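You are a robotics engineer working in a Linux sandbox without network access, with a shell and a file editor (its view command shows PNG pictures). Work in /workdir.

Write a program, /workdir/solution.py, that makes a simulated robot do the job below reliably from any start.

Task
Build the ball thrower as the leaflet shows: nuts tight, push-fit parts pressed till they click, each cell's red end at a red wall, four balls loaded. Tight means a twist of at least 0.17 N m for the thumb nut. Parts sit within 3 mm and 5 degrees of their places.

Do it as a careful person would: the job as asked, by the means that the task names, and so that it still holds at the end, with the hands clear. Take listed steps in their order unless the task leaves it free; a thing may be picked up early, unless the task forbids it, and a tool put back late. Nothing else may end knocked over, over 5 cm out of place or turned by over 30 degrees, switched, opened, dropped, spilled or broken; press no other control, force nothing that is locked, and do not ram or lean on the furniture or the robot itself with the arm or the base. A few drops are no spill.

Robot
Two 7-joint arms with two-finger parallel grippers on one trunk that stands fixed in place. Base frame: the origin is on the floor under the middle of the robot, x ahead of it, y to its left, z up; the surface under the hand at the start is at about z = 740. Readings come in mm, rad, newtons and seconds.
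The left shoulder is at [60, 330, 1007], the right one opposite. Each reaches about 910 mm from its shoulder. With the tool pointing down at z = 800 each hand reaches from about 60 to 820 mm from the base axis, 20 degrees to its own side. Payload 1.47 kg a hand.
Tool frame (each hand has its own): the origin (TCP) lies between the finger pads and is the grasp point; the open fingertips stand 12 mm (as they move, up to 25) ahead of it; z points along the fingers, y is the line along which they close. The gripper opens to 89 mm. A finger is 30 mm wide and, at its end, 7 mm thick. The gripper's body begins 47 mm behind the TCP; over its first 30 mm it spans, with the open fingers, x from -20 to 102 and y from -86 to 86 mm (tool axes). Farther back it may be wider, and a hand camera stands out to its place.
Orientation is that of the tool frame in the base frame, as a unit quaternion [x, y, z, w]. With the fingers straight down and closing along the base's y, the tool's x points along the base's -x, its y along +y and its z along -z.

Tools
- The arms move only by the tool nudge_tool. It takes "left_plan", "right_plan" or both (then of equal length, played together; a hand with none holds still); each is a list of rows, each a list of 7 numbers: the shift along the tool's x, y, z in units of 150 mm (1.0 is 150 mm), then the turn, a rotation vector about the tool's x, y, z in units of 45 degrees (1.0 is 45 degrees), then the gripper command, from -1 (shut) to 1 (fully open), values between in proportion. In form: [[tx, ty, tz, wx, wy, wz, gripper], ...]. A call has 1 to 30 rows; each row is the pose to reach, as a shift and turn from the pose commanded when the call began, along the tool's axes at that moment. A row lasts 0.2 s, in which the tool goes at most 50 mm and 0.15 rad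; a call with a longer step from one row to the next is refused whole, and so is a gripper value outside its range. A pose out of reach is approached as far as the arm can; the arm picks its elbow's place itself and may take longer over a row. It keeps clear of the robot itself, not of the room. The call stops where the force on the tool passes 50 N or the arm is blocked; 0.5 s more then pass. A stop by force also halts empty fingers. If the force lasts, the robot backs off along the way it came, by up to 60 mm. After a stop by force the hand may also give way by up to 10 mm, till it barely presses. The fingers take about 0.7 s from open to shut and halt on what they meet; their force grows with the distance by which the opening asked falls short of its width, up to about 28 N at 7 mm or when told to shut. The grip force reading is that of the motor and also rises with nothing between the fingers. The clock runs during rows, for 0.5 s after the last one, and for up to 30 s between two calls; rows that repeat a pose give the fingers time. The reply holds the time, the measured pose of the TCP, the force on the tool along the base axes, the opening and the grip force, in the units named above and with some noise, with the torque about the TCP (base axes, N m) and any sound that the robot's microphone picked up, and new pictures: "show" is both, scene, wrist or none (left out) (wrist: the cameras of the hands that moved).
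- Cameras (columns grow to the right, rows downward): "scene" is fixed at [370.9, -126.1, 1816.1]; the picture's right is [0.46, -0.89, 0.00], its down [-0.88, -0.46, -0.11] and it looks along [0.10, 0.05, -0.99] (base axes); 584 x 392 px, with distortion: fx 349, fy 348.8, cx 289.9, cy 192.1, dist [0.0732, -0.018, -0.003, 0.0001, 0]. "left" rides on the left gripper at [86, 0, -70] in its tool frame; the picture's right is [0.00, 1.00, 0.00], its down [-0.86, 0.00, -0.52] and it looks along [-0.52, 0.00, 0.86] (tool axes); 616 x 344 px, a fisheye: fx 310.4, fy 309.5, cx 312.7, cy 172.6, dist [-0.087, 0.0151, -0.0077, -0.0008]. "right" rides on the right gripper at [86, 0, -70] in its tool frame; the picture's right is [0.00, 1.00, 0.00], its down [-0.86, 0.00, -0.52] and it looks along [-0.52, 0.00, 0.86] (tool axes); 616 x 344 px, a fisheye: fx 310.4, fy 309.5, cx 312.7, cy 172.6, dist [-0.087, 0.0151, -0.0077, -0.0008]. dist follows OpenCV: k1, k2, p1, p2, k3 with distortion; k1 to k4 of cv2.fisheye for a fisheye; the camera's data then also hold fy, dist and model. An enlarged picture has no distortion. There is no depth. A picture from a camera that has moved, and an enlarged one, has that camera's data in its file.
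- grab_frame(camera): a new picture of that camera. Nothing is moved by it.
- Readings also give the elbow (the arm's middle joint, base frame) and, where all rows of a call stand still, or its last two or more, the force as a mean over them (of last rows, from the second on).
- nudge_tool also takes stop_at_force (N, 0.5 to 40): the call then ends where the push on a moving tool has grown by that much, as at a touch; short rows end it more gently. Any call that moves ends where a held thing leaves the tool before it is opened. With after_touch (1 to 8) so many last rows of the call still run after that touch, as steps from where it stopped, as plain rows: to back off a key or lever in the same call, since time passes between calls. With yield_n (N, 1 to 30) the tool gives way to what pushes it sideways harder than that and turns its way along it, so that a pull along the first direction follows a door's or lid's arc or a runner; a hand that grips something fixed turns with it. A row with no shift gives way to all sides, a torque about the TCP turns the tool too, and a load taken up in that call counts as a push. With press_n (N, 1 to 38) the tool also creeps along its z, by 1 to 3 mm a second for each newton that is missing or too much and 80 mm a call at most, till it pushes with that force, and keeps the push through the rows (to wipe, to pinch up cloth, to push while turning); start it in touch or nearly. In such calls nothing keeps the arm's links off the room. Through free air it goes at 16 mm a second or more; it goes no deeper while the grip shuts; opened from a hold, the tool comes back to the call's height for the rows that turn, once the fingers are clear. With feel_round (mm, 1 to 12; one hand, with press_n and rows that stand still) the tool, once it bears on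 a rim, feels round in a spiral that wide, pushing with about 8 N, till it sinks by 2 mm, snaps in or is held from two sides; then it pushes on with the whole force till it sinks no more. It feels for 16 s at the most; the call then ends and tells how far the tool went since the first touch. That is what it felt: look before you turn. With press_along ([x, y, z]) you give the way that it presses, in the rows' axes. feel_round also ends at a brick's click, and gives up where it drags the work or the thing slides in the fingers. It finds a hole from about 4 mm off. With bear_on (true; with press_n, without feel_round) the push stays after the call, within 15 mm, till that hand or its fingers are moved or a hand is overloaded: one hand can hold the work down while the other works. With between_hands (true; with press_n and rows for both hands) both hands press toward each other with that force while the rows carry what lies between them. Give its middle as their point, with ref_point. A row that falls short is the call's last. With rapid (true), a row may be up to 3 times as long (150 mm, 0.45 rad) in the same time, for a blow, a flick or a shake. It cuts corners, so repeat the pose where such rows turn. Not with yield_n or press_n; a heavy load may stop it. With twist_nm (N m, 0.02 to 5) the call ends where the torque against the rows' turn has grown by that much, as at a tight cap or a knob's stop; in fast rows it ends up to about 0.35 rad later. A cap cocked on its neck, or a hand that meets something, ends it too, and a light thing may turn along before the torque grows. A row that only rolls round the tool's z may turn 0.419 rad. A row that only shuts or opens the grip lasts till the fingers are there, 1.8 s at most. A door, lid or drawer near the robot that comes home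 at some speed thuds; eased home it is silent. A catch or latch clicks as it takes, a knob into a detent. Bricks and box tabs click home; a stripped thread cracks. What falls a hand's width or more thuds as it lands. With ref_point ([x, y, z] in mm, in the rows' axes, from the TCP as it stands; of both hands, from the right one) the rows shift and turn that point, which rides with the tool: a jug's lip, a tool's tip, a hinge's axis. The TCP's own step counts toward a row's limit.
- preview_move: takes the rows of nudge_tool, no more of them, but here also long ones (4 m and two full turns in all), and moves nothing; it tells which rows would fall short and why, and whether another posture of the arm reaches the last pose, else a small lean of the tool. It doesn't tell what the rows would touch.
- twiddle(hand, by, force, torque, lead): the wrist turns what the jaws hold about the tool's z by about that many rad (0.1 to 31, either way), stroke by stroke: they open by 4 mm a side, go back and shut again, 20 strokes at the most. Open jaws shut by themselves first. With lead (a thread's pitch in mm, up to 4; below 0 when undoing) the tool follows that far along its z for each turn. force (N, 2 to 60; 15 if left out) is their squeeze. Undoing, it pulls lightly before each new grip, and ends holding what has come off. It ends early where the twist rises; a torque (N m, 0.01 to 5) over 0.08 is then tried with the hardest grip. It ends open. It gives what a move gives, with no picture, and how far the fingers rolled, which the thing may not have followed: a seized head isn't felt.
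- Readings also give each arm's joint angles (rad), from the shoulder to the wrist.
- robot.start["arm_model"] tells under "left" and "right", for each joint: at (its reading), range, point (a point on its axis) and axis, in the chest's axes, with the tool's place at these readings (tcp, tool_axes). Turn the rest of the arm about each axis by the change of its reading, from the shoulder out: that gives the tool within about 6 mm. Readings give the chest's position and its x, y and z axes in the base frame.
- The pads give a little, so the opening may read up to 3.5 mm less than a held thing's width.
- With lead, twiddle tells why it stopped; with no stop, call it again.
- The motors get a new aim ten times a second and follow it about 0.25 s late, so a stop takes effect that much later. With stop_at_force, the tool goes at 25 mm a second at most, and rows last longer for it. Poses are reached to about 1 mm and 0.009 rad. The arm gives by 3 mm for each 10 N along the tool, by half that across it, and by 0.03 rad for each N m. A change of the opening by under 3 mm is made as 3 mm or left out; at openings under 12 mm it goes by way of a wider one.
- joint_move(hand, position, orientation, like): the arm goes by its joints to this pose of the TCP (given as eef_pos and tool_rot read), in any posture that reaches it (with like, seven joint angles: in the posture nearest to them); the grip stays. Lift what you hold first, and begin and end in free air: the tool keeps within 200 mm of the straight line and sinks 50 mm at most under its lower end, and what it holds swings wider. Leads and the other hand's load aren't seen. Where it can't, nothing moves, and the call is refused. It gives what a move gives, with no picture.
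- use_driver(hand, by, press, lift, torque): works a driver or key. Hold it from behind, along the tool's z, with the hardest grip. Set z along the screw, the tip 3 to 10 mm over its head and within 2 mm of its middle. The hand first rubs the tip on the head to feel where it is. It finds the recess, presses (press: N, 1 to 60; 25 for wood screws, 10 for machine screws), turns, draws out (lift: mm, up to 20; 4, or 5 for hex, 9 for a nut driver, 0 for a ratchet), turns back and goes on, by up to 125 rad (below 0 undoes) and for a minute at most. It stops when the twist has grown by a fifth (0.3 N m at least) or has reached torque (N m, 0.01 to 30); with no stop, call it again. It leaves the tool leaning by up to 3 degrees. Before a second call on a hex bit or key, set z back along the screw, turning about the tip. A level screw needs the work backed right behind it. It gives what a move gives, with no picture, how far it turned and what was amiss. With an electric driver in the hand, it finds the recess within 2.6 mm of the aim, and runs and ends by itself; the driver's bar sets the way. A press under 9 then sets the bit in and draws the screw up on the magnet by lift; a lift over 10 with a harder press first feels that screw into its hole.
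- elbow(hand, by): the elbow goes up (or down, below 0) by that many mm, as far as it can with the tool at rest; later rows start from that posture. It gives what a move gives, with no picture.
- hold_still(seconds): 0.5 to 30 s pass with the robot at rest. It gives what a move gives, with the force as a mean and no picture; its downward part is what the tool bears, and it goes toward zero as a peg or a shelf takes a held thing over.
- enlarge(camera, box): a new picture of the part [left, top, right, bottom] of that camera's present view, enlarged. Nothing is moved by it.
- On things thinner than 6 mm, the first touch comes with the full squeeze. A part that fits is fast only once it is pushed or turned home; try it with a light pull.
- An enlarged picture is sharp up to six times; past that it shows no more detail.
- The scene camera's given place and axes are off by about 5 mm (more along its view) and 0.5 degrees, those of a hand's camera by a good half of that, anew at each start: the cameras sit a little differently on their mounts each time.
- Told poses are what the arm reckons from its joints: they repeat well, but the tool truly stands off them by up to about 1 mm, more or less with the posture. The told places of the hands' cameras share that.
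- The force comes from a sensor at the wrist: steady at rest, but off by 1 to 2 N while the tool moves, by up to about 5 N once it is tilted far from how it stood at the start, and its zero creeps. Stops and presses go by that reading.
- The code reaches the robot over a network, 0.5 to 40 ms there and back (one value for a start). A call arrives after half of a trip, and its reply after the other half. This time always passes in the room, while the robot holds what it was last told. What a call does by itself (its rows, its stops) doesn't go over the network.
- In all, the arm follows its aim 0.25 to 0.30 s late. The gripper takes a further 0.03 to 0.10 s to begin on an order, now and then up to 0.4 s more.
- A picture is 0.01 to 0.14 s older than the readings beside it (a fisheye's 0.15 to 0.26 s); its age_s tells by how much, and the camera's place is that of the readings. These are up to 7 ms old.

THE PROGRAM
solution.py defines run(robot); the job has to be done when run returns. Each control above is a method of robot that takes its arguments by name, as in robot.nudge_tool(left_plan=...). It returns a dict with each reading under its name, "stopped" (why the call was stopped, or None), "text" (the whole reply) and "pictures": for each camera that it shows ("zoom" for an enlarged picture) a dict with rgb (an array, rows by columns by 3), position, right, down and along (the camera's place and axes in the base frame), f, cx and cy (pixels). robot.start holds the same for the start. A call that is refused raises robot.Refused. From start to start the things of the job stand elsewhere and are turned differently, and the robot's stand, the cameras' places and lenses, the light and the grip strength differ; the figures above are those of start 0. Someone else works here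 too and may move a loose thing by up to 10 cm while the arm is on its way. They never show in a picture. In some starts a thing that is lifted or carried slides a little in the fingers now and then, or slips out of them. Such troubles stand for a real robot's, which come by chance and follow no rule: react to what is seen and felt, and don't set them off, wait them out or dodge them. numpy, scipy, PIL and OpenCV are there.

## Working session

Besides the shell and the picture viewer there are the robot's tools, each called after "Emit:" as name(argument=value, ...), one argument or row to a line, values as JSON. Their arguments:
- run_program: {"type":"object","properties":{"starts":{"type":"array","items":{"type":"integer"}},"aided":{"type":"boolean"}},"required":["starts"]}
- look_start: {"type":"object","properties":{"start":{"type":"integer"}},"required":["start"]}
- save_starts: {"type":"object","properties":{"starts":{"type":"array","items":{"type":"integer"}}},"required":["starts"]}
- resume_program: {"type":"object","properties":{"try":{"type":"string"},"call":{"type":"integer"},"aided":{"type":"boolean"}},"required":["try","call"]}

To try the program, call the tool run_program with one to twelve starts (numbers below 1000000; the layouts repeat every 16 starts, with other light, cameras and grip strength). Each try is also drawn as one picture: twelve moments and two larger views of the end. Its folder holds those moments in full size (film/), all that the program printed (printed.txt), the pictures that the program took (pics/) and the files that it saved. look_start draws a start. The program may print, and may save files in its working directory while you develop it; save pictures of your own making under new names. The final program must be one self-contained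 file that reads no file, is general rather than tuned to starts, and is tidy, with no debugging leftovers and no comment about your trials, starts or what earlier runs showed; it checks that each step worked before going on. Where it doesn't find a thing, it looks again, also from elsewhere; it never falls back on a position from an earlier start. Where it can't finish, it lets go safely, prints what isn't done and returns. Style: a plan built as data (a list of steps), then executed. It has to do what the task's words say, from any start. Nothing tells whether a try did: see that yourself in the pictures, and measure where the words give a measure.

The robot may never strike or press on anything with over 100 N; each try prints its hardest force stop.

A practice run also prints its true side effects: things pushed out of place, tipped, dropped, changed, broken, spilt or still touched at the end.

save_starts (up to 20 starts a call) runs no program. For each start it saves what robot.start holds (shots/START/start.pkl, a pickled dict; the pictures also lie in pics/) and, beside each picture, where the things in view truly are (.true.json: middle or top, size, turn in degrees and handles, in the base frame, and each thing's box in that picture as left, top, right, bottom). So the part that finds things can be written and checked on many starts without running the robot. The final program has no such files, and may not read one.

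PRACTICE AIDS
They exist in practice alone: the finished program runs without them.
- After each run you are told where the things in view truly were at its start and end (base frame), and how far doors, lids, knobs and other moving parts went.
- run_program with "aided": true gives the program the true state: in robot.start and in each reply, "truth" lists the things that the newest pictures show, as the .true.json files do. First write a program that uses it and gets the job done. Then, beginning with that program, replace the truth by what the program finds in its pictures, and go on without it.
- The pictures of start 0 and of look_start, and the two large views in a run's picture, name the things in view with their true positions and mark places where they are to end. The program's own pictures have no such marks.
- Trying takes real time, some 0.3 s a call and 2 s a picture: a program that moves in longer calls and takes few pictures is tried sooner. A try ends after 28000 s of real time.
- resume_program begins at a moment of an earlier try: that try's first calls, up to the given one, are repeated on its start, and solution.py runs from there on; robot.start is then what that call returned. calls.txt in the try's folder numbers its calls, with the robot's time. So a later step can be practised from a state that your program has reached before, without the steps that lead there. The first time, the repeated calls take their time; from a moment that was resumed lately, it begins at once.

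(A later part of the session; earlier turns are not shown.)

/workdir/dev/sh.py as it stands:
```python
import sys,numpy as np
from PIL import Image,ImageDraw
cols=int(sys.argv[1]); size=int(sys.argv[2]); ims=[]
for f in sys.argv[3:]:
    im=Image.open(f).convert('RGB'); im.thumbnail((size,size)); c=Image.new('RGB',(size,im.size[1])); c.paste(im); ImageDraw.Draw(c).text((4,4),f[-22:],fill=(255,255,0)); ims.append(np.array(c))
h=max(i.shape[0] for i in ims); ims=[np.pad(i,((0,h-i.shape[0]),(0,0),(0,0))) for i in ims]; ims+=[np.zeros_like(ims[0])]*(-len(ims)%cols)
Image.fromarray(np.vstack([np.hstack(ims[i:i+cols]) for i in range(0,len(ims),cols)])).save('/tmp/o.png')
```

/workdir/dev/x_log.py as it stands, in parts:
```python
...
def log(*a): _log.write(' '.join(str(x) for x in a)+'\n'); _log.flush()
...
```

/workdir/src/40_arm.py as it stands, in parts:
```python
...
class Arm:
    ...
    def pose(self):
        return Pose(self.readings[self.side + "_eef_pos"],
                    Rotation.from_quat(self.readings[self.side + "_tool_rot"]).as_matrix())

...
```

Emit:
run_program(
  starts=[0,13],
)

```text
start 0: the program ran to its end; ended at 2478 s after 1401 calls; force stops 0; side effects: none; picture: runs/021_start0/film.png
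truly, at the start (base frame, mm): thrower base middle [514.0, -47.0, 781.0], turned -88.0 degrees; clamp plate middle [554.0, -216.0, 760.0], turned 2.0 degrees; motor middle [514.0, 123.0, 781.0], turned -88.0 degrees; spacer middle [449.0, 121.0, 764.0], turned -88.0 degrees; motor middle [512.0, 183.0, 781.0], turned -88.0 degrees; spacer middle [447.0, 176.0, 764.0], turned -88.0 degrees; practice ball middle [589.0, 276.0, 768.0], turned -88.0 degrees; practice ball middle [591.0, 206.0, 768.0], turned -88.0 degrees; practice ball middle [659.0, 278.0, 768.0], turned -88.0 degrees; practice ball middle [661.0, 208.0, 768.0], turned -88.0 degrees; thumb nut middle [450.0, 242.0, 755.0], turned -88.0 degrees; flywheel middle [676.0, -287.0, 759.0], turned -88.0 degrees; lithium cell middle [469.0, -378.0, 757.0], turned -88.0 degrees; thumb nut middle [449.0, 302.0, 755.0], turned -88.0 degrees; flywheel middle [679.0, -377.0, 759.0], turned -88.0 degrees; lithium cell middle [524.0, -377.0, 757.0], turned -88.0 degrees
truly, at the end (base frame, mm): thrower base middle [505.0, -50.0, 781.0], turned -89.0 degrees; clamp plate middle [455.0, -51.0, 800.0], turned 91.0 degrees; motor middle [455.0, -3.0, 799.0], turned -99.0 degrees; spacer middle [456.0, -147.0, 782.0], turned -113.0 degrees; motor middle [455.0, -98.0, 799.0], turned -112.0 degrees; spacer middle [454.0, 46.0, 782.0], turned -126.0 degrees; practice ball middle [511.0, -48.0, 826.0], turned -119.0 degrees; practice ball middle [511.0, -52.0, 865.0], turned -155.0 degrees; practice ball middle [511.0, -49.0, 904.0], turned -113.0 degrees; practice ball middle [512.0, -51.0, 944.0], turned -119.0 degrees; thumb nut middle [456.0, -147.0, 810.0], turned -158.0 degrees; flywheel middle [455.0, -98.0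, 826.0], turned -70.0 degrees; lithium cell middle [520.0, 28.0, 777.0], turned -90.0 degrees; thumb nut middle [454.0, 45.0, 810.0], turned -162.0 degrees; flywheel middle [455.0, -3.0, 826.0], turned -56.0 degrees; lithium cell middle [560.0, 29.0, 777.0], turned -90.0 degrees
right motor: the left hand did not arrive (stopped in row 5 (left hand): the held thing left the tool; the commanded pose is now the measured one)
right flywheel: the flywheel is not where it was
first ball: it is not in its seat
first ball: it is not in its seat
first ball: it is not in its seat
first ball: it is not in its seat
first ball: no ball is to be seen
first ball: the left hand did not arrive (out of reach)
first ball: the left hand did not arrive (out of reach)
first ball: the left hand did not arrive (out of reach)
first ball: the left hand did not arrive (out of reach)
first ball: the right arm refused: row 1 steps farther than a row can; nothing moved
first ball: the right arm refused: row 1 steps farther than a row can; nothing moved
first ball: the right arm refused: row 1 steps farther than a row can; nothing moved
first ball: the right arm refused: row 1 steps farther than a row can; nothing moved
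first ball: the right arm refused: row 1 steps farther than a row can; nothing moved
giving up on the first ball
Not done: first ball, second ball, third ball, fourth ball

start 13: the program ran to its end; ended at 2737 s after 1418 calls; force stops 0; side effects: none; picture: runs/021_start13/film.png
truly, at the start (base frame, mm): thrower base middle [652.0, 33.0, 781.0], turned -94.0 degrees; clamp plate middle [675.0, -139.0, 760.0], turned -4.0 degrees; motor middle [668.0, 202.0, 781.0], turned -94.0 degrees; spacer middle [603.0, 207.0, 764.0], turned -94.0 degrees; motor middle [672.0, 262.0, 781.0], turned -94.0 degrees; spacer middle [607.0, 262.0, 764.0], turned -94.0 degrees; practice ball middle [758.0, 347.0, 768.0], turned -94.0 degrees; practice ball middle [754.0, 277.0, 768.0], turned -94.0 degrees; practice ball middle [828.0, 342.0, 768.0], turned -94.0 degrees; practice ball middle [823.0, 272.0, 768.0], turned -94.0 degrees; thumb nut middle [617.0, 326.0, 755.0], turned -94.0 degrees; flywheel middle [790.0, -222.0, 759.0], turned -94.0 degrees; lithium cell middle [574.0, -292.0, 757.0], turned -94.0 degrees; thumb nut middle [621.0, 386.0, 755.0], turned -94.0 degrees; flywheel middle [784.0, -312.0, 759.0], turned -94.0 degrees; lithium cell middle [629.0, -296.0, 757.0], turned -94.0 degrees
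truly, at the end (base frame, mm): thrower base middle [642.0, 45.0, 781.0], turned -94.0 degrees; clamp plate middle [593.0, 49.0, 800.0], turned 86.0 degrees; motor middle [589.0, 2.0, 799.0], turned -102.0 degrees; spacer middle [599.0, 145.0, 782.0], turned -98.0 degrees; motor middle [595.0, 96.0, 799.0], turned -123.0 degrees; spacer middle [584.0, -46.0, 782.0], turned -119.0 degrees; practice ball middle [758.0, 347.0, 768.0], turned -94.0 degrees; practice ball middle [754.0, 277.0, 768.0], turned -94.0 degrees; practice ball middle [828.0, 342.0, 768.0], turned -94.0 degrees; practice ball middle [823.0, 273.0, 768.0], turned -94.0 degrees; thumb nut middle [585.0, -47.0, 810.0], turned -165.0 degrees; flywheel middle [589.0, 2.0, 826.0], turned 8.0 degrees; lithium cell middle [664.0, 122.0, 777.0], turned -95.0 degrees; thumb nut middle [599.0, 145.0, 810.0], turned -99.0 degrees; flywheel middle [595.0, 96.0, 826.0], turned -104.0 degrees; lithium cell middle [704.0, 119.0, 777.0], turned -94.0 degrees
clamp plate: it would not go in
left thumb nut: the left hand did not arrive (stopped in row 5 (left hand): the held thing left the tool; the commanded pose is now the measured one)
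front cell: the right hand did not arrive (stopped in row 4 (right hand): the held thing left the tool; the commanded pose is now the measured one)
back cell: the fingers did not close on the cell
back cell: the fingers did not close on the cell
feeder: the base is not where it was
feeder: no base is to be seen
feeder: no base is to be seen
feeder: no base is to be seen
feeder: no base is to be seen
feeder: no base is to be seen
feeder: no base is to be seen
feeder: no base is to be seen
feeder: no base is to be seen
feeder: no base is to be seen
feeder: no base is to be seen
feeder: no base is to be seen
feeder: no base is to be seen
feeder: no base is to be seen
giving up on the feeder
Not done: feeder, tube, first ball, second ball, third ball, fourth ball
```

```bash
cd /workdir; grep -E "^===|PRINT|END" runs/021_start0/log.txt | cut -c1-150 | head -30; sed -n '1,/=== 3 /p' runs/021_start0/log.txt | grep -v identify | cut -c1-210 | head -90
```

```text
=== 0 left motor after call 54 t=59.0 real 129
=== 1 right motor after call 68 t=80.6 real 162
PRINT right motor: the left hand did not arrive (stopped in row 5 (left hand): the held thing left the tool; the commanded pose is now the measured on
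=== 2 left spacer after call 93 t=118.5 real 220
=== 3 right spacer after call 107 t=140.0 real 255
=== 4 clamp plate after call 123 t=168.8 real 298
=== 5 left thumb nut after call 137 t=193.0 real 336
=== 6 right thumb nut after call 218 t=314.4 real 554
=== 7 left flywheel after call 290 t=431.7 real 712
=== 8 right flywheel after call 307 t=478.0 real 775
PRINT right flywheel: the flywheel is not where it was
=== 9 front cell after call 331 t=517.8 real 840
=== 10 back cell after call 359 t=571.7 real 924
=== 11 control board after call 379 t=604.5 real 975
=== 12 knob after call 403 t=643.5 real 1029
=== 13 servo after call 418 t=664.9 real 1062
=== 14 feeder after call 434 t=687.1 real 1102
=== 15 tube after call 460 t=731.5 real 1166
=== 16 first ball after call 486 t=775.7 real 1242
PRINT first ball: it is not in its seat
PRINT first ball: it is not in its seat
PRINT first ball: it is not in its seat
PRINT first ball: it is not in its seat
PRINT first ball: no ball is to be seen
PRINT first ball: the left hand did not arrive (out of reach)
PRINT first ball: the left hand did not arrive (out of reach)
PRINT first ball: the left hand did not arrive (out of reach)
PRINT first ball: the left hand did not arrive (out of reach)
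PRINT first ball: the right arm refused: row 1 steps farther than a row can; nothing moved
PRINT first ball: the right arm refused: row 1 steps farther than a row can; nothing moved
     #1 [2.0] joint_move {'hand': 'left'} p [ 359.   300.5 1006.4] F [0.  0.  0.1] M [0.   0.01 0.  ] w 88.8 | 
     #3 [4.4] joint_move {'hand': 'right'} p [ 359.8 -330.3 1006.6] F [ 0.1  0.2 -0.1] M [-0.04  0.01  0.01] w 88.8 | 
  #6 [8.2] looked round right eye [-58.9  -41.98 316.48] missing ['flywheel', 'ball', 'cell', 'motor', 'thumb nut', 'spacer'] cpu 8.8 level 748.5
     #23 [18.9] joint_move {'hand': 'right'} p [ 359.8 -330.1 1006.6] F [-0.1  0.2  0. ] M [-0.04  0.    0.01] w 88.8 | 
  #25 [21.7] looked round left eye [-166.3   -26.8   322.56] missing ['flywheel', 'cell', 'spacer'] cpu 1.5 level 748.5
     #31 [25.1] joint_move {'hand': 'left'} p [ 359.9  300.5 1007.7] F [ 0.   0.2 -0.1] M [-0.03  0.    0.  ] w 88.8 | 
  #33 [27.8] looked round right eye [148.17   2.55 318.08] missing ['spacer'] cpu 1.9 level 748.5
  #39 [32.6] looked round right eye [226.66 -24.81 264.86] missing ['spacer'] cpu 0.1 level 748.5
  #41 [35.8] looked round right eye [-18.59 -29.38 265.26] missing ['spacer'] cpu 0.1 level 748.5
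     #43 [39.7] joint_move {'hand': 'right'} p [ 360.4 -329.5 1007.5] F [-0.2 -0.1  0.1] M [ 0.   -0.02  0.  ] w 88.8 | 
  #45 [42.5] looked round left eye [-224.24  -26.87  270.09] missing [] cpu 0.3 level 748.5
     #48 [46.1] joint_move {'hand': 'left'} p [ 359.8  300.  1007.1] F [-0.2  0.6 -0.1] M [-0.09 -0.04  0.  ] w 88.8 | 
  #50 base [-0.14  0.62 -0.53 -0.07 -0.05  0.02] sup 0.59 level 748.3
     #52 [54.6] joint_move {'hand': 'right'} p [ 359.7 -329.9 1006.9] F [-0.2 -0.1 -0.1] M [ 0.01 -0.02  0.  ] w 88.8 | 
  #54 base [-0.27 -0.4  -0.87 -0.07 -0.14 -0.13] sup 0.61 level 748.0
=== 0 left motor after call 54 t=59.0 real 129
  plan left cost 3.5 lean 0 direct True from [-169.28    4.61    0.57] up [ 0. -0.  1.] cpu 0.7
  #56 [63.6] looked round left eye [-117.86  -64.88  179.39] missing [] cpu 0.0 level 748.0
  #57 located motor [-169.97    4.22    0.01] flat True sup 0.64
     #58 [67.5]  {'stop_at_force': 6} p [513.6 122.7 786.4] F [-0.1  0.4  0. ] M [-0.07 -0.03  0.  ] w 38.1 | 
  [68.5] picked w 24.0 in hand vs plan [ 0.29 -0.14 -0.31 -0.33 -0.06  0.43] sup 0.61
  #62 base [ 0.13 -0.43 -0.89 -0.03 -0.15 -0.09] sup 0.45 level 747.7
  #62 load moved [ 0.53  0.04  0.08 -0.14  0.    0.  ] sup [0.61] w 24.0
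     #63 [73.6]  {'stop_at_force': 4.0} p [462.5  -0.6 819.7] F [ 0.   0.6 -0.5] M [-0.1   0.    0.01] w 24.0 | 
     #64 [76.1]  {'stop_at_force': 4.0} p [462.4  -1.6 805.4] F [0.1 0.3 0.3] M [-0.06 -0.04  0.  ] w 24.0 | stopped in row 9 (left hand): touch
      touch at [ 0.73  0.06  1.06 -0.04 -0.19 -0.  ]
     #65 [78.1]  {'press_n': 1, 'yield_n': 1.5} p [462.4  -1.6 805.4] F [-0.1  0.2  0.4] M [-0.05 -0.03  0.  ] w 24.0 | 
      pressed to [ 0.73  0.06  1.06 -0.04 -0.19 -0.  ]
  inserted True clicked False off [ 0.73  0.06  1.06 -0.04 -0.19 -0.  ]
  #68 base [-0.12  0.42 -0.17 -0.05 -0.15  0.04] sup 0.55 level 747.5
  #68 [80.6] inspect fitted [ 0.46 -0.02  0.45  0.1  -0.05 -0.  ] sup 0.70 (1.34) match 0.65 view 0.88
=== 1 right motor after call 68 t=80.6 real 162
  plan left cost 3.8 lean 0 direct True from [-229.61    4.13    1.07] up [-0. -0.  1.] cpu 0.4
  #70 [85.2] looked round left eye [-190.62  -73.57  180.97] missing [] cpu 0.0 level 747.5
  #71 located motor [-229.89    4.09    0.14] flat True sup 0.62
     #72 [89.0]  {'stop_at_force': 6} p [511.7 182.3 786.1] F [-0.2  0.3  0.1] M [-0.04 -0.03  0.  ] w 38.1 | 
  [90.0] picked w 24.3 in hand vs plan [ 0.49  0.09  0.47 -0.01  0.07  0.2 ] sup 0.61
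     #75 [91.5]  {} p [503.8 136.1 845.8] F [-0.1  0.8 -0.3] M [-0.12 -0.02  0.  ] w 0.0 | stopped in row 5 (left hand): the held thing left the tool; the commanded pose is now the measured one
PRINT right motor: the left hand did not arrive (stopped in row 5 (left hand): the held thing left the tool; the commanded pose is now the measured one)
  #77 [94.8] looked round left eye [-127.26  -64.17  240.87] missing [] cpu 1.3 level 747.5
  plan left cost 3.8 lean 0 direct True from [-193.6     3.82    0.13] up [ 0. -0.  1.] cpu 0.4
  #80 [100.0] looked round left eye [-152.8   -72.63  180.57] missing [] cpu 0.0 level 747.5
  #81 located motor [-193.85    3.46    0.16] flat True sup 0.61
     #82 [103.8]  {'stop_at_force': 6} p [512.1 146.6 786.8] F [-0.1  0.2  0.4] M [-0.03 -0.01  0.01] w 37.5 | 
  [105.0] picked w 24.0 in hand vs plan [ 0.09 -0.02 -0.2  -0.11  0.45  0.17] sup 0.59
  #86 base [-0.48  1.12 -0.57 -0.14  0.24  0.34] sup 0.37 level 747.5
  #86 load moved [-0.53 -0.09  0.09 -0.02 -0.07 -0.01] sup [0.61] w 24.0
     #87 [110.4]  {'stop_at_force': 4.0} p [465.6 -96.4 819.1] F [ 0.3  0.1 -0.6] M [-0.03  0.04  0.  ] w 24.0 | 
     #88 [111.8]  {'stop_at_force': 4.0} p [465.4 -96.4 816.6] F [-0.2  0.7  0.4] M [-0.03  0.01  0.  ] w 24.0 | stopped in row 5 (left hand): touch
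      touch at [ 0.23 -0.09 12.49  0.01  0.25 -0.  ]
     #89 [113.8]  {'press_n': 7, 'yield_n': 1.5} p [464.5 -95.5 806.2] F [-0.4 -0.5 -0.6] M [-0.12  0.    0.01] w 24.0 | 
      pressed to [-0.7  -0.96  2.09  0.09 -0.31 -0.  ]
     #90 [115.8]  {'press_n': 1, 'yield_n': 1.5} p [464.3 -95.6 804.6] F [ 0.3 -1.8  1.1] M [-0.21 -0.01  0.01] w 24.0 | 
      pressed to [-0.6  -1.16  0.49  0.19 -0.18 -0.  ]
  inserted True clicked False off [-0.6  -1.16  0.49  0.19 -0.18 -0.  ]
  #93 base [ 0.48 -0.44 -0.48 -0.19  0.25 -0.17] sup 0.37 level 747.4
  #93 [118.5] inspect fitted [-0.61 -0.93  0.73 -0.41 -0.05  0.  ] sup 0.66 (1.26) match 0.67 view 0.88
=== 2 left spacer after call 93 t=118.5 real 220
  plan left cost 2.9 lean 0 direct True from [-224.84  -60.69    1.05] up [-0. -0.  1.] cpu 0.2
  #95 [123.0] looked round left eye [-156.05 -114.49  146.1 ] missing [] cpu 0.0 level 747.4
  #96 located spacer [-224.99  -61.05    0.05] flat True sup 0.62
     #97 [125.4]  {'stop_at_force': 6} p [446.7 176.2 784.1] F [-0.1  0.6  0.2] M [-0.08 -0.02  0.  ] w 29.2 | 
  [126.4] picked w 14.9 in hand vs plan [ 0.2   0.03  0.53  0.09 -0.04 -0.05] sup 0.47
  #101 base [-0.06 -1.01  0.13 -0.05 -0.21 -0.29] sup 0.57 level 747.5
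  #101 load moved [ 0.16 -0.05  0.01  0.67 -0.    0.  ] sup [0.44] w 14.9
     #102 [131.3]  {'stop_at_force': 4.0} p [461.5  47.5 851.1] F [ 0.4  0.3 -0.2] M [-0.05  0.05  0.  ] w 14.9 | 
     #103 [135.5]  {'stop_at_force': 4.0} p [461.1  47.8 799.7] F [0.3 0.4 0.1] M [-0.08  0.05  0.01] w 14.0 | 
     #104 [137.5]  {'press_n': 1, 'yield_n': 1.5} p [461.1  47.8 799.7] F [0.2 0.2 0.8] M [-0.05  0.01  0.01] w 14.0 | 
      pressed to [-0.06 -0.03 -2.   -0.03  0.15  0.11]
  inserted True clicked False off [-0.06 -0.03 -2.   -0.03  0.15  0.11]
  #107 base [-0.31  0.59 -0.42  0.1  -0.07 -0.01] sup 0.60 level 747.4
  #107 [140.0] inspect fitted [-1.15  0.62 -0.37  0.38 -1.17  0.  ] sup 0.76 (1.15) match 0.86 view 0.91
=== 3 right spacer after call 107 t=140.0 real 255
```

View /workdir/runs/021_start0/film.png

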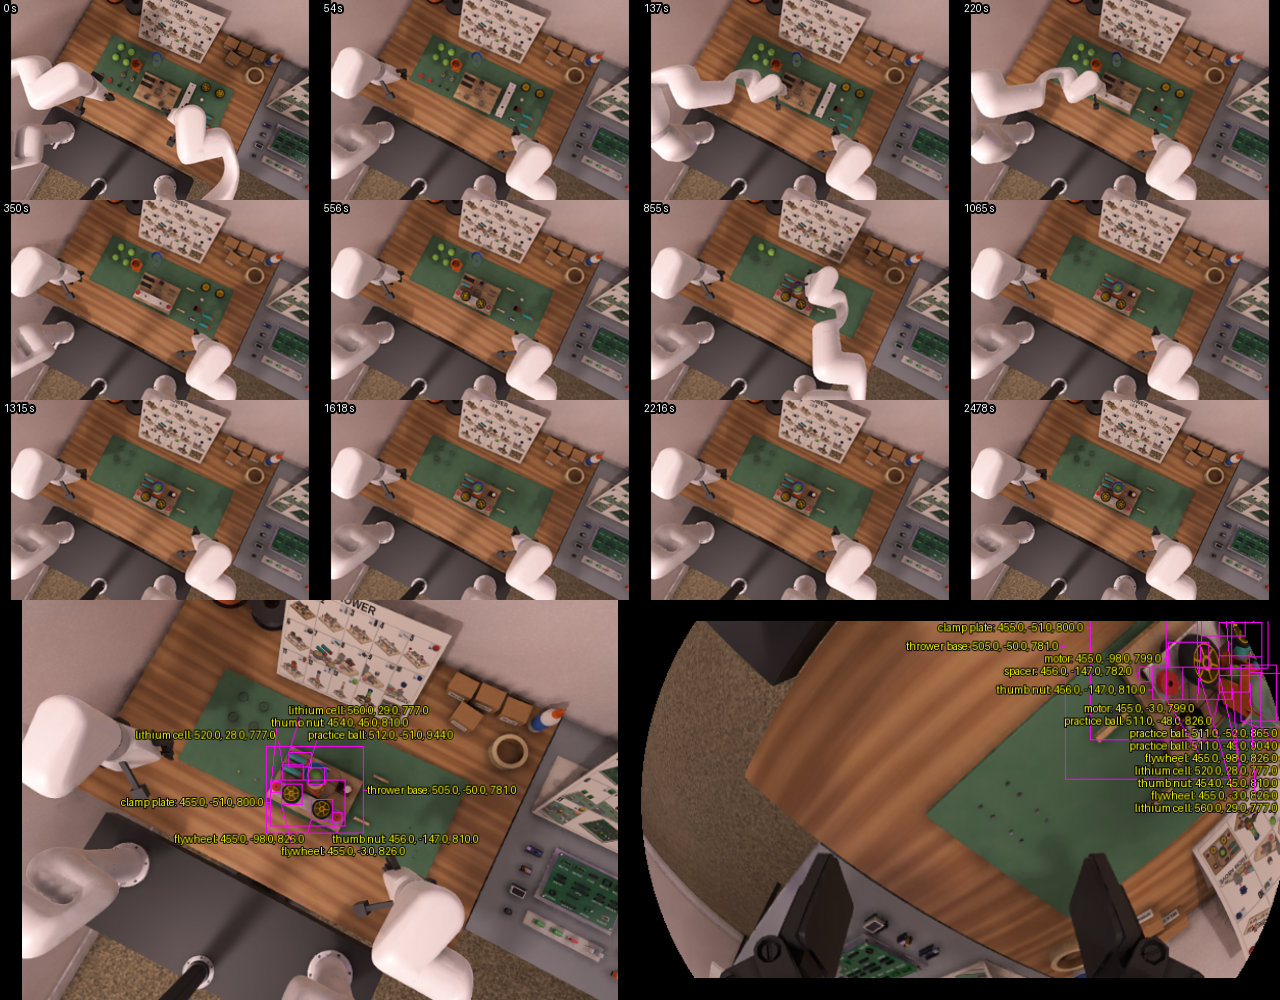

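```bash
cd /workdir && cat > dev/lg.sh <<'EOF'
#!/bin/bash
# lg.sh run from to
sed -n "/^=== $2 /,/^=== $3 /p" /workdir/runs/$1/log.txt | grep -vE "joint_move|stop_at_force|looked round.*missing \[\]" | sed -E "s/\{'press_n': ([0-9]+), 'yield_n': 1.5\}/press \1/; s/ M \[[^]]*\]//; s/; the commanded pose.*//; s/ p \[[^]]*\]//; s/  +/ /g; s/the (left|right) tool went since the first touch//; s/stopped in row//" | cut -c1-${4:-150}
EOF
chmod +x dev/lg.sh; dev/lg.sh 021_start0 4 5; dev/lg.sh 021_start0 5 6 | tail -32 | grep -v " base ";  dev/lg.sh 021_start0 7 12 | grep -vE "press 1 "
```

```text
=== 4 clamp plate after call 123 t=168.8 real 298
 plan right cost 4.1 lean 0 direct True from [169.64 35.35 10.61] up [ 0. -0. 1.] cpu 0.0
 #126 located clamp plate [169.11 35.72 15.35] flat False sup 0.37
 [178.4] picked w 42.1 in hand vs plan [ 0.5 0.19 -0. -0.13 0.11 0.08] sup 0.74
 #131 base [-0.43 -0.73 0.13 0.07 0.07 0.46] sup 0.64 level 747.5
 #131 load moved [-0.09 -0.59 -0.14 0.15 -0.1 0.04] sup [0.8, 0.81] w 42.1
 touch at [-0.4 1. 0.57 0.02 -0.14 -0.07]
 #134 [190.4] press 1 F [0.2 0.2 0.1] w 42.1 | 
 pressed to [ 0.17 -0.02 0.47 0.02 -0.14 -0.07]
 inserted True clicked False off [ 0.17 -0.02 0.47 0.02 -0.14 -0.07]
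 #137 base [-0.25 -0.49 0.66 -0.43 0. 0. ] sup 0.47 level 747.5
 #137 [193.0] inspect fitted [ 0.14 -0.39 -0.57 -0.28 -0.1 -0.1 ] sup 0.82 (1.18) match 0.85 view 0.79
=== 5 left thumb nut after call 137 t=193.0 real 336
 #150 [213.9] press 1 F [0.2 0.2 0.1] w 23.2 | 
 pressed to [ 0. -0.2 6.17 -0.02 0.02 -0. ]
 inserted True clicked False off [ 0. -0.2 6.17 -0.02 0.02 -0. ]
 #153 [216.5] inspect fitted [ 0.11 -0.7 6.83 0.03 -0.04 -0. ] sup 0.72 (1.10) match 0.97 view 1.00
 #157 [224.2] inspect fitted [-0.02 -0.17 5.27 -0.14 -0.32 -0. ] sup 0.75 (1.15) match 0.98 view 1.00
 #160 [230.3] {'twist_nm': 0.25} F [-2.8 -1. 0.9] w 23.2 | 
 #164 [235.6] inspect fitted [ 1.47 0.44 3.53 0. -0.51 0. ] sup 0.78 (1.21) match 0.98 view 1.00
 #167 [240.9] {'twist_nm': 0.25} F [-0.5 0.1 -0.1] w 23.5 | 
 #171 [246.3] inspect fitted [ 1.54 0.47 2.69 -0.05 -0.21 -0. ] sup 0.73 (1.13) match 0.98 view 1.00
 #174 [251.6] {'twist_nm': 0.25} F [-2.6 -0.6 0.6] w 24.0 | 
 #178 [257.1] inspect fitted [ 0.51 0.5 1.74 -0.17 -0.37 -0. ] sup 0.73 (1.12) match 0.97 view 1.00
 #181 [262.6] {'twist_nm': 0.25} F [-0.4 1. 3. ] w 24.3 | 
 #185 [268.1] inspect fitted [ 1.7 0.56 0.77 -0.07 -0.48 0. ] sup 0.73 (1.12) match 0.97 view 1.00
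 #188 [274.4] {'twist_nm': 0.25} F [ 0.2 0.2 -0.1] w 24.3 | 
 #192 [280.5] inspect fitted [ 0.27 0.43 0.31 -0.42 -0.27 0. ] sup 0.71 (1.10) match 0.97 view 1.00
 #195 [285.8] {'twist_nm': 0.25} F [-2.8 0. 0.4] w 24.8 | 
 #199 [291.1] inspect fitted [-0.82 -0.71 1.26 0.01 -0.24 -0. ] sup 0.72 (1.11) match 0.97 view 1.00
 #202 [296.7] {'twist_nm': 0.25} F [-0.5 -1.5 0.4] w 24.8 |  14 (left hand): the torque grew by the amount asked
 #210 [306.7] inspect fitted [-0.73 -0.73 0.49 0.02 -0.07 -0. ] sup 0.73 (1.13) match 0.97 view 1.00
 #213 [309.7] {'twist_nm': 0.25} F [ 0.1 -0.3 -0.2] w 23.2 |  3 (left hand): the torque grew by the amount asked
 #218 [314.4] inspect fitted [-0.17 -0.57 -0.46 -0.04 -0.05 0. ] sup 0.74 (1.13) match 0.98 view 1.00
=== 6 right thumb nut after call 218 t=314.4 real 554
=== 7 left flywheel after call 290 t=431.7 real 712
 plan right cost 3.4 lean 0 direct True from [334.43 159.33 0.8 ] up [-0. 0. 1.] cpu 0.2
 #294 located flywheel [334.76 160.19 22.02] flat True sup 0.63
 [448.2] picked w 46.4 in hand vs plan [ 0.22 2.48 0.5 0.1 -0.01 0.45] sup 0.23
 #299 base [-0.33 -0.49 0.74 -0.6 -0.01 0.01] sup 0.50 level 747.5
 #299 load moved [ 0.71 0.52 0.05 -1.34 0.06 -0.03] sup [0.27, 0.26] w 46.4
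 touch at [-0.08 0.55 15.52 -0.2 -0.09 -0.1 ]
 #302 [459.2] press 7 F [-1. -0.2 7.5] w 55.1 | 
 pressed to [-0.37 0.86 15.32 -0.65 -0.28 -0.24]
 #303 [473.5] {'press_n': 22, 'feel_round': 2} F [0. 0.8 0.5] w 55.1 | : [1.8, 2.2, -17.9] / heard: snap /  7 (right hand): it sank and bears again, o
 pressed to [-2.42 2.81 -2.48 -1.07 -0.13 -1.08]
 pressed to [-2.52 2.81 -2.48 -1.11 -0.23 -1.08]
 inserted True clicked True off [-2.52 2.81 -2.48 -1.11 -0.23 -1.08]
 #307 base [-0.42 0.93 0.26 -0.13 0.14 -0.09] sup 0.45 level 747.5
 #307 [478.0] inspect fitted [ 0.26 -0.24 -0.16 0.06 -0.33 -0. ] sup 0.66 (1.33) match 0.75 view 1.00
=== 8 right flywheel after call 307 t=478.0 real 775
 plan right cost 3.3 lean 0 direct True from [245.35 159.3 0.77] up [-0. -0. 1.] cpu 0.1
 #311 GONE flywheel [245.34 159.33 22.37]
 #312 identify flywheel at [170.58 171.26 0.48] up [ 0. -0. 1.] sup 0.53 match 0.80 flat True sure True cpu 0.3
PRINT right flywheel: the flywheel is not where it was
 plan right cost 3.3 lean 0 direct True from [170.58 171.26 0.48] up [ 0. -0. 1.] cpu 0.1
 #315 identify flywheel at [156.76 173.26 22.07] up [-0. 0. -1.] sup 0.63 match 0.73 flat True sure True cpu 0.9
 #315 located flywheel [156.76 173.26 22.07] flat True sup 0.63
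 re-plan [11.53 7.87 -0. 0.15 -0.07 0. ]
 plan right cost 3.3 lean 0 direct True from [156.76 173.26 22.07] up [-0. -0. -1.] cpu 0.1
 #318 located flywheel [156.93 173.25 22.3 ] flat True sup 0.62
 [501.6] picked w 48.1 in hand vs plan [ 0.31 1.52 1.7 -0.04 -0.3 0.28] sup 0.22
 #323 base [ 0.45 -0.25 0.66 -0.45 0.06 0.02] sup 0.49 level 747.5
 #323 load moved [-0.17 0.3 0.09 0.33 -0.11 -0. ] sup [0.21] w 48.1
 touch at [-0.18 0.2 15.89 -0.32 -0.39 0.1 ]
 #326 [511.3] press 7 F [2. 2.5 0.6] w 55.9 | 
 pressed to [-1.57 0.84 6.39 -0.28 -0.28 -0. ]
 #327 [513.3] press 22 F [-0.6 0.1 19.6] w 55.9 | heard: snap
 pressed to [-2.15 1.65 -2.41 -0.41 -0.6 0.1 ]
 pressed to [-1.27 0.73 -2.31 -0.73 -0.48 0.1 ]
 inserted True clicked True off [-1.27 0.73 -2.31 -0.73 -0.48 0.1 ]
 #331 base [-0.06 -0.85 1.47 -0.61 0.14 0.21] sup 0.45 level 747.6
 #331 [517.8] inspect fitted [-0.17 -0.56 -1.4 -0.29 -0.69 -0. ] sup 0.69 (1.38) match 0.76 view 1.00
=== 9 front cell after call 331 t=517.8 real 840
 plan right cost 6.0 lean 10 direct True from [330.08 -50.62 9.94] up [-1. -0. -0.] cpu 3.1
 #334 located cell [330.32 -50.22 9.16] flat True sup 0.79
 [528.4] picked w 18.4 in hand vs plan [ 0.35 -0.58 0.74 0.2 0.03 -0.09] sup 0.63
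 #339 base [-0.12 0.39 0.47 -0.18 0.03 -0.16] sup 0.50 level 747.6
 #339 load moved [ 0.07 -0.03 0.09 0. -0.06 -0.05] sup [0.57] w 18.4
 touch at [ 5.67 -0.01 17.26 -0.27 9.04 0.41]
 touch at [ 0.28 0.53 5.66 0.22 0.04 -0.13]
 #345 [545.1] press 22 F [ 0.3 1.3 17.4] w 18.4 | 
 pressed to [-0.42 0.45 0.66 0.15 -1.01 -0.13]
 pressed to [ 0.34 -0.97 0.56 0.46 -0.52 -0.32]
 inserted True clicked False off [ 0.34 -0.97 0.56 0.46 -0.52 -0.32]
 #349 base [ 0.5 -0.32 0.43 0. -0.06 0.2 ] sup 0.52 level 747.6
 #349 [549.7] inspect fitted [-0.01 -0.23 1.39 -0.59 0.92 0. ] sup 0.56 (0.80) match 0.81 view 0.86
 #353 base [-0.07 -0.25 0.52 -0.43 -0.22 -0.04] sup 0.59 level 747.6
 #353 [560.1] inspect fitted [-0.23 0.21 2.07 -0.27 5.48 -0. ] sup 0.79 (1.13) match 0.91 view 0.95
 #356 [568.2] press 30 F [-1.1 1.2 26.7] w 0.0 | heard: snap
 #359 base [ 0.02 -0.36 0.18 -0.48 -0.13 -0.03] sup 0.61 level 747.6
 #359 [571.7] inspect fitted [-0.09 0.08 -0.87 0.57 -0.06 -0. ] sup 0.79 (1.12) match 0.93 view 0.99
=== 10 back cell after call 359 t=571.7 real 924
 plan right cost 4.0 lean 0 direct True from [329.68 5.04 9.94] up [-1. -0. -0.] cpu 0.0
 #364 located cell [330.23 5.46 9.11] flat True sup 0.75
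 [583.6] picked w 18.4 in hand vs plan [-0.41 -0.45 -0.91 -0.04 -0.01 -0. ] sup 0.59
 #369 base [ 0.28 0.25 1.93 -0.33 0.16 -0.3 ] sup 0.37 level 747.7
 #369 load moved [-0.43 -0.02 0.09 -0. -0.07 0.01] sup [0.61] w 18.4
 touch at [ 5.12 0.26 17.49 0.22 9.25 -0.21]
 touch at [ 0.41 -0.13 7.29 0. -0.16 -0.13]
 #375 [600.0] press 22 F [-3.1 -1.6 20.1] w 18.4 | heard: snap
 pressed to [-0.09 -0.12 -2.01 -0.56 -0.41 0.03]
 pressed to [ 1.17 -1.75 -2.01 -0.15 -0.65 0.03]
 inserted True clicked True off [ 1.17 -1.75 -2.01 -0.15 -0.65 0.03]
 #379 base [ 1.19 -1.44 1.23 -0.2 -0.01 0.15] sup 0.46 level 747.7
 #379 [604.5] inspect fitted [-0.01 0.04 -0.65 0.24 0.26 0. ] sup 0.85 (1.21) match 0.90 view 0.92
=== 11 control board after call 379 t=604.5 real 975
 plan right cost 4.6 lean 0 direct True from [253.87 21.89 0.8 ] up [0. 0. 1.] cpu 0.2
 #382 located control board [254.99 21.97 0.05] flat False sup 0.46
 [613.2] picked w 30.0 in hand vs plan [ 0.13 -0.51 -0.39 -0.09 0.79 -0.25] sup 0.47
 #387 base [ 0.2 0.45 -0.02 -0.06 0.16 0.12] sup 0.83 level 747.7
 #387 load moved [ 0.19 0.1 -0.15 0.02 0.03 0.06] sup [0.49] w 30.0
 touch at [ 0.68 -0.13 4.49 0.06 0.01 -0.16]
 #390 [622.0] press 7 F [2.9 0.1 3.8] w 30.0 | 
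 pressed to [ 1.48 -0.25 0.69 -0.35 0.09 0. ]
 #391 [624.0] press 22 F [-0.7 -2.3 21.8] w 30.0 | 
 pressed to [ 1.38 -0.15 -0.01 0.05 0.5 0. ]
 pressed to [ 1.74 -1.56 1.09 -0.18 0.09 0. ]
 inserted True clicked False off [ 1.74 -1.56 1.09 -0.18 0.09 0. ]
 #395 base [ 0.06 -0.88 0.85 0. 0.12 -0.36] sup 0.90 level 747.7
 #395 [628.5] inspect fitted [-0.04 -0.17 1.63 -0.31 -0.94 -0.53] sup 0.44 (0.89) match 0.66 view 1.00
 #397 base [ 0.6 -0.05 0.22 -0.35 -0.16 -0.15] sup 0.93 level 747.7
 #397 [632.5] inspect fitted [ 0.66 -0. 0.52 0.71 -0.11 0.97] sup 0.39 (0.79) match 0.70 view 0.97
 #400 [640.0] press 30 F [-2. -0.7 27.1] w 0.0 | heard: snap
 #403 base [-0.05 -0.3 -0.12 -0.43 -0.19 0.05] sup 0.89 level 747.7
 #403 [643.5] inspect fitted [ 0.54 0.43 -0.91 0.76 -0.18 0.74] sup 0.41 (0.82) match 0.73 view 0.96
=== 12 knob after call 403 t=643.5 real 1029
```

```bash
cd /workdir && dev/lg.sh 021_start0 12 17 | grep -vE "press 1 | base \[" | head -75; grep -A1 "^flywheel" runs/017_start16/log.txt | head -0; grep " width" runs/017_start16/log.txt | head -2
```

```text
=== 12 knob after call 403 t=643.5 real 1029
 plan right cost 3.6 lean 0 direct True from [252.11 85.95 0.83] up [-0. 0. 1.] cpu 0.1
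 #406 located knob [252.33 86.78 0.09] flat True sup 0.61
 [651.0] picked w 18.9 in hand vs plan [-0.94 -0.68 -0.26 -0.19 0.34 -0.04] sup 0.60
 #411 load moved [-0.86 0.2 0.19 0.23 -0.58 -0. ] sup [0.51, 0.54] w 18.9
 touch at [-0.37 0.09 1.28 0.04 0.19 0. ]
 #414 [660.3] press 22 F [ 0. -0.5 19.3] w 18.9 | heard: snap
 pressed to [-0.07 -0.01 -0.32 -0.61 0.34 0.16]
 pressed to [ 0.5 -1.32 -0.22 -0.2 0.1 0.24]
 inserted True clicked True off [ 0.5 -1.32 -0.22 -0.2 0.1 0.24]
 #418 [664.9] inspect fitted [-0.23 0.01 -0.02 -0.43 -0.09 -0. ] sup 0.55 (1.09) match 0.68 view 1.00
=== 13 servo after call 418 t=664.9 real 1062
 plan right cost 3.3 lean 0 direct True from [242.86 -44.63 0.82] up [ 0. -0. 1.] cpu 0.0
 #421 located servo [243.07 -44.15 0.12] flat True sup 0.67
 [671.8] picked w 11.9 in hand vs plan [-0.08 -0.66 0.05 -0.34 -0.17 -0.23] sup 0.55
 #426 load moved [-0.44 0.2 0.12 -0.08 -0.02 -0.4 ] sup [0.48] w 11.9
 touch at [-0. 0.15 9.21 -0.15 -0.26 0.09]
 #429 [680.6] press 7 F [ 2.9 1.7 -0.6] w 11.9 | 
 pressed to [ 0.68 -0.86 4.11 -0.24 -0.18 0.09]
 #430 [682.5] press 22 F [-1.6 0. 20.1] w 11.9 | heard: snap
 pressed to [ 0.29 -0.45 1.91 -0.23 -0.5 -0.07]
 pressed to [ 0.68 -1.56 1.71 0.01 -0.58 0.17]
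 inserted True clicked True off [ 0.68 -1.56 1.71 0.01 -0.58 0.17]
 #434 [687.1] inspect fitted [-0.57 -0.19 1.67 -0.68 0.47 -0.2 ] sup 0.63 (1.14) match 0.90 view 0.94
=== 14 feeder after call 434 t=687.1 real 1102
 plan left cost 4.2 lean 0 direct True from [-179.4 89.65 0.54] up [ 0. -0. 1.] cpu 0.0
 #439 located feeder [-179.78 89.33 0.13] flat True sup 0.66
 [700.0] picked w 54.0 in hand vs plan [-0.27 -0.25 -0.4 -0.19 0.19 -0.3 ] sup 0.60
 #444 load moved [-0.17 0.35 0.17 -0.11 0.04 -0.21] sup [0.62] w 54.0
 touch at [0.6 0.32 2.54 0.15 0.21 0.29]
 pressed to [0.6 0.32 2.44 0.15 0.21 0.29]
 inserted True clicked False off [0.6 0.32 2.44 0.15 0.21 0.29]
 #450 [711.8] inspect fitted [ 0.81 0.1 2.95 0.36 -0.41 0.24] sup 0.64 (1.06) match 0.91 view 0.98
 #454 [720.8] inspect fitted [-0.05 -0.15 1.57 0.42 0. -0.01] sup 0.62 (1.03) match 0.97 view 1.00
 #457 [728.7] press 30 F [ 0.4 0.9 27.9] w 42.1 | heard: snap
 #460 [731.5] inspect fitted [-0.01 -0.05 0.72 0.22 -0. -0.01] sup 0.62 (1.04) match 0.97 view 1.00
=== 15 tube after call 460 t=731.5 real 1166
 plan left cost 4.4 lean 0 direct True from [-91.54 172.18 0.63] up [-0. -0. 1.] cpu 0.0
 #465 located tube [-91.76 171.88 0.19] flat True sup 0.77
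 [744.5] picked w 57.5 in hand vs plan [ 0.35 -0.44 -0.22 -0.14 0.13 -0.14] sup 0.73
 #470 load moved [ 0.05 0.01 0.13 0. -0.06 -0.01] sup [0.66] w 57.5
 touch at [-0.25 0.03 2.33 0.1 0.4 0.14]
 pressed to [-0.25 0.03 2.33 0.13 0.28 0.14]
 inserted True clicked False off [-0.25 0.03 2.33 0.13 0.28 0.14]
 #476 [756.5] inspect fitted [ 0.02 -0.1 2.42 -0.2 -0.25 -0. ] sup 0.78 (1.15) match 0.81 view 1.00
 #480 [764.9] inspect fitted [ 0.21 0.02 1.98 -0.25 -0.23 -0. ] sup 0.79 (1.17) match 0.81 view 1.00
 #483 [773.2] press 30 F [-0.7 -0.9 28.8] w 43.5 | heard: snap
 #486 [775.7] inspect fitted [-0.25 -0.43 -0.19 -0.48 -0.34 -0. ] sup 0.80 (1.17) match 0.80 view 1.00
=== 16 first ball after call 486 t=775.7 real 1242
 plan left cost 3.8 lean 0 direct True from [-323.81 88. 20.54] up [-0. 0. 1.] cpu 0.1
 #491 located ball [-325.09 88.26 19.49] flat True sup 0.90
 [787.5] picked w 32.7 in hand vs plan [-0.19 0. 0.09 -0.36 0.07 -0. ] sup 0.00
 #495 load moved [0. 0. 0. 0. 0. 0.] sup [] w 32.7
 #497 [795.2] {} F [-0.2 -0.2 0.2] w 48.1 | heard: thud
 #504 [809.3] inspect lost [ 0.06 2.34 -0.11 -0. 0. -0. ] sup 0.63 (0.90) match 0.35 view 1.00
PRINT first ball: it is not in its seat
 #506 [813.4] looked round right eye [-16.31 1.1 248.87] missing ['ball'] cpu 0.1 level 747.7
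 #508 [817.5] looked round right eye [ -48.28 -164.05 264.6 ] missing ['ball'] cpu 0.1 level 747.7
 plan left cost 3.9 lean 0 direct True from [-255.11 88.78 19.47] up [-0. -0. 1.] cpu 0.1
 #512 [826.1] looked round left eye [-180. 45.17 150.78] missing ['ball'] cpu 0.0 level 747.7
 #513 located ball [-255.49 88.44 19.72] flat True sup 0.87
 [830.4] picked w 32.4 in hand vs plan [-0.16 0. 0.22 0.04 -0.16 -0.1 ] sup 0.00
 #517 load moved [0. 0. 0. 0. 0. 0.] sup [] w 32.4
 #519 [837.7] {} F [-0.1 0.1 -0.2] w 47.5 | heard: thud
 #526 [851.2] inspect loose [ 0.77 1.65 37.61 0. 0. 0. ] sup 0.53 (0.76) match 0.93 view 1.00
PRINT first ball: it is not in its seat
 #528 [855.3] looked round right eye [-15.68 0.8 248. ] missing ['ball'] cpu 0.1 level 747.7
 #530 GONE ball [ 0.77 7.65 114.61]
 #530 [859.5] looked round right eye [ -48.01 -164.64 263.53] missing ['ball'] cpu 0.1 level 747.7
 plan left cost 4.1 lean 0 direct True from [-325.48 156.68 20.61] up [-0. 0. 1.] cpu 0.1
 #534 [868.6] looked round left eye [-252.05 112.96 150.11] missing ['ball'] cpu 0.0 level 747.7
 #535 located ball [-326.94 157.09 19.63] flat True sup 0.91
 [873.2] picked w 33.2 in hand vs plan [-0.05 0. 0.3 0.21 0.14 0.1 ] sup 0.00
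 #539 load moved [0. 0. 0. 0. 0. 0.] sup [] w 33.2
 #548 [895.2] inspect lost [ 0.16 1.73 0.06 0. -0. 0. ] sup 0.00 (0.01) match 0.95 view 1.00
 width 47.2 F [-0.2  0.2  0.2] held [ 0.09  0.   25.19] t 365.1
 width 46.8 F [0.1 0.2 0.2] held [-0.2   0.   25.38] t 396.4
```

```bash
cd /workdir/runs/021_start0 && n=$(sed -n '/^=== 16/,$p' log.txt | grep " inspect " | head -4 | sed -E 's/ *#([0-9]+).*/\1/'); python3 ../../dev/sh.py 3 520 o299_load.jpg o323_load.jpg $(for k in $n; do echo o${k}_inspect.jpg; done)
```

```text
(no output)
```

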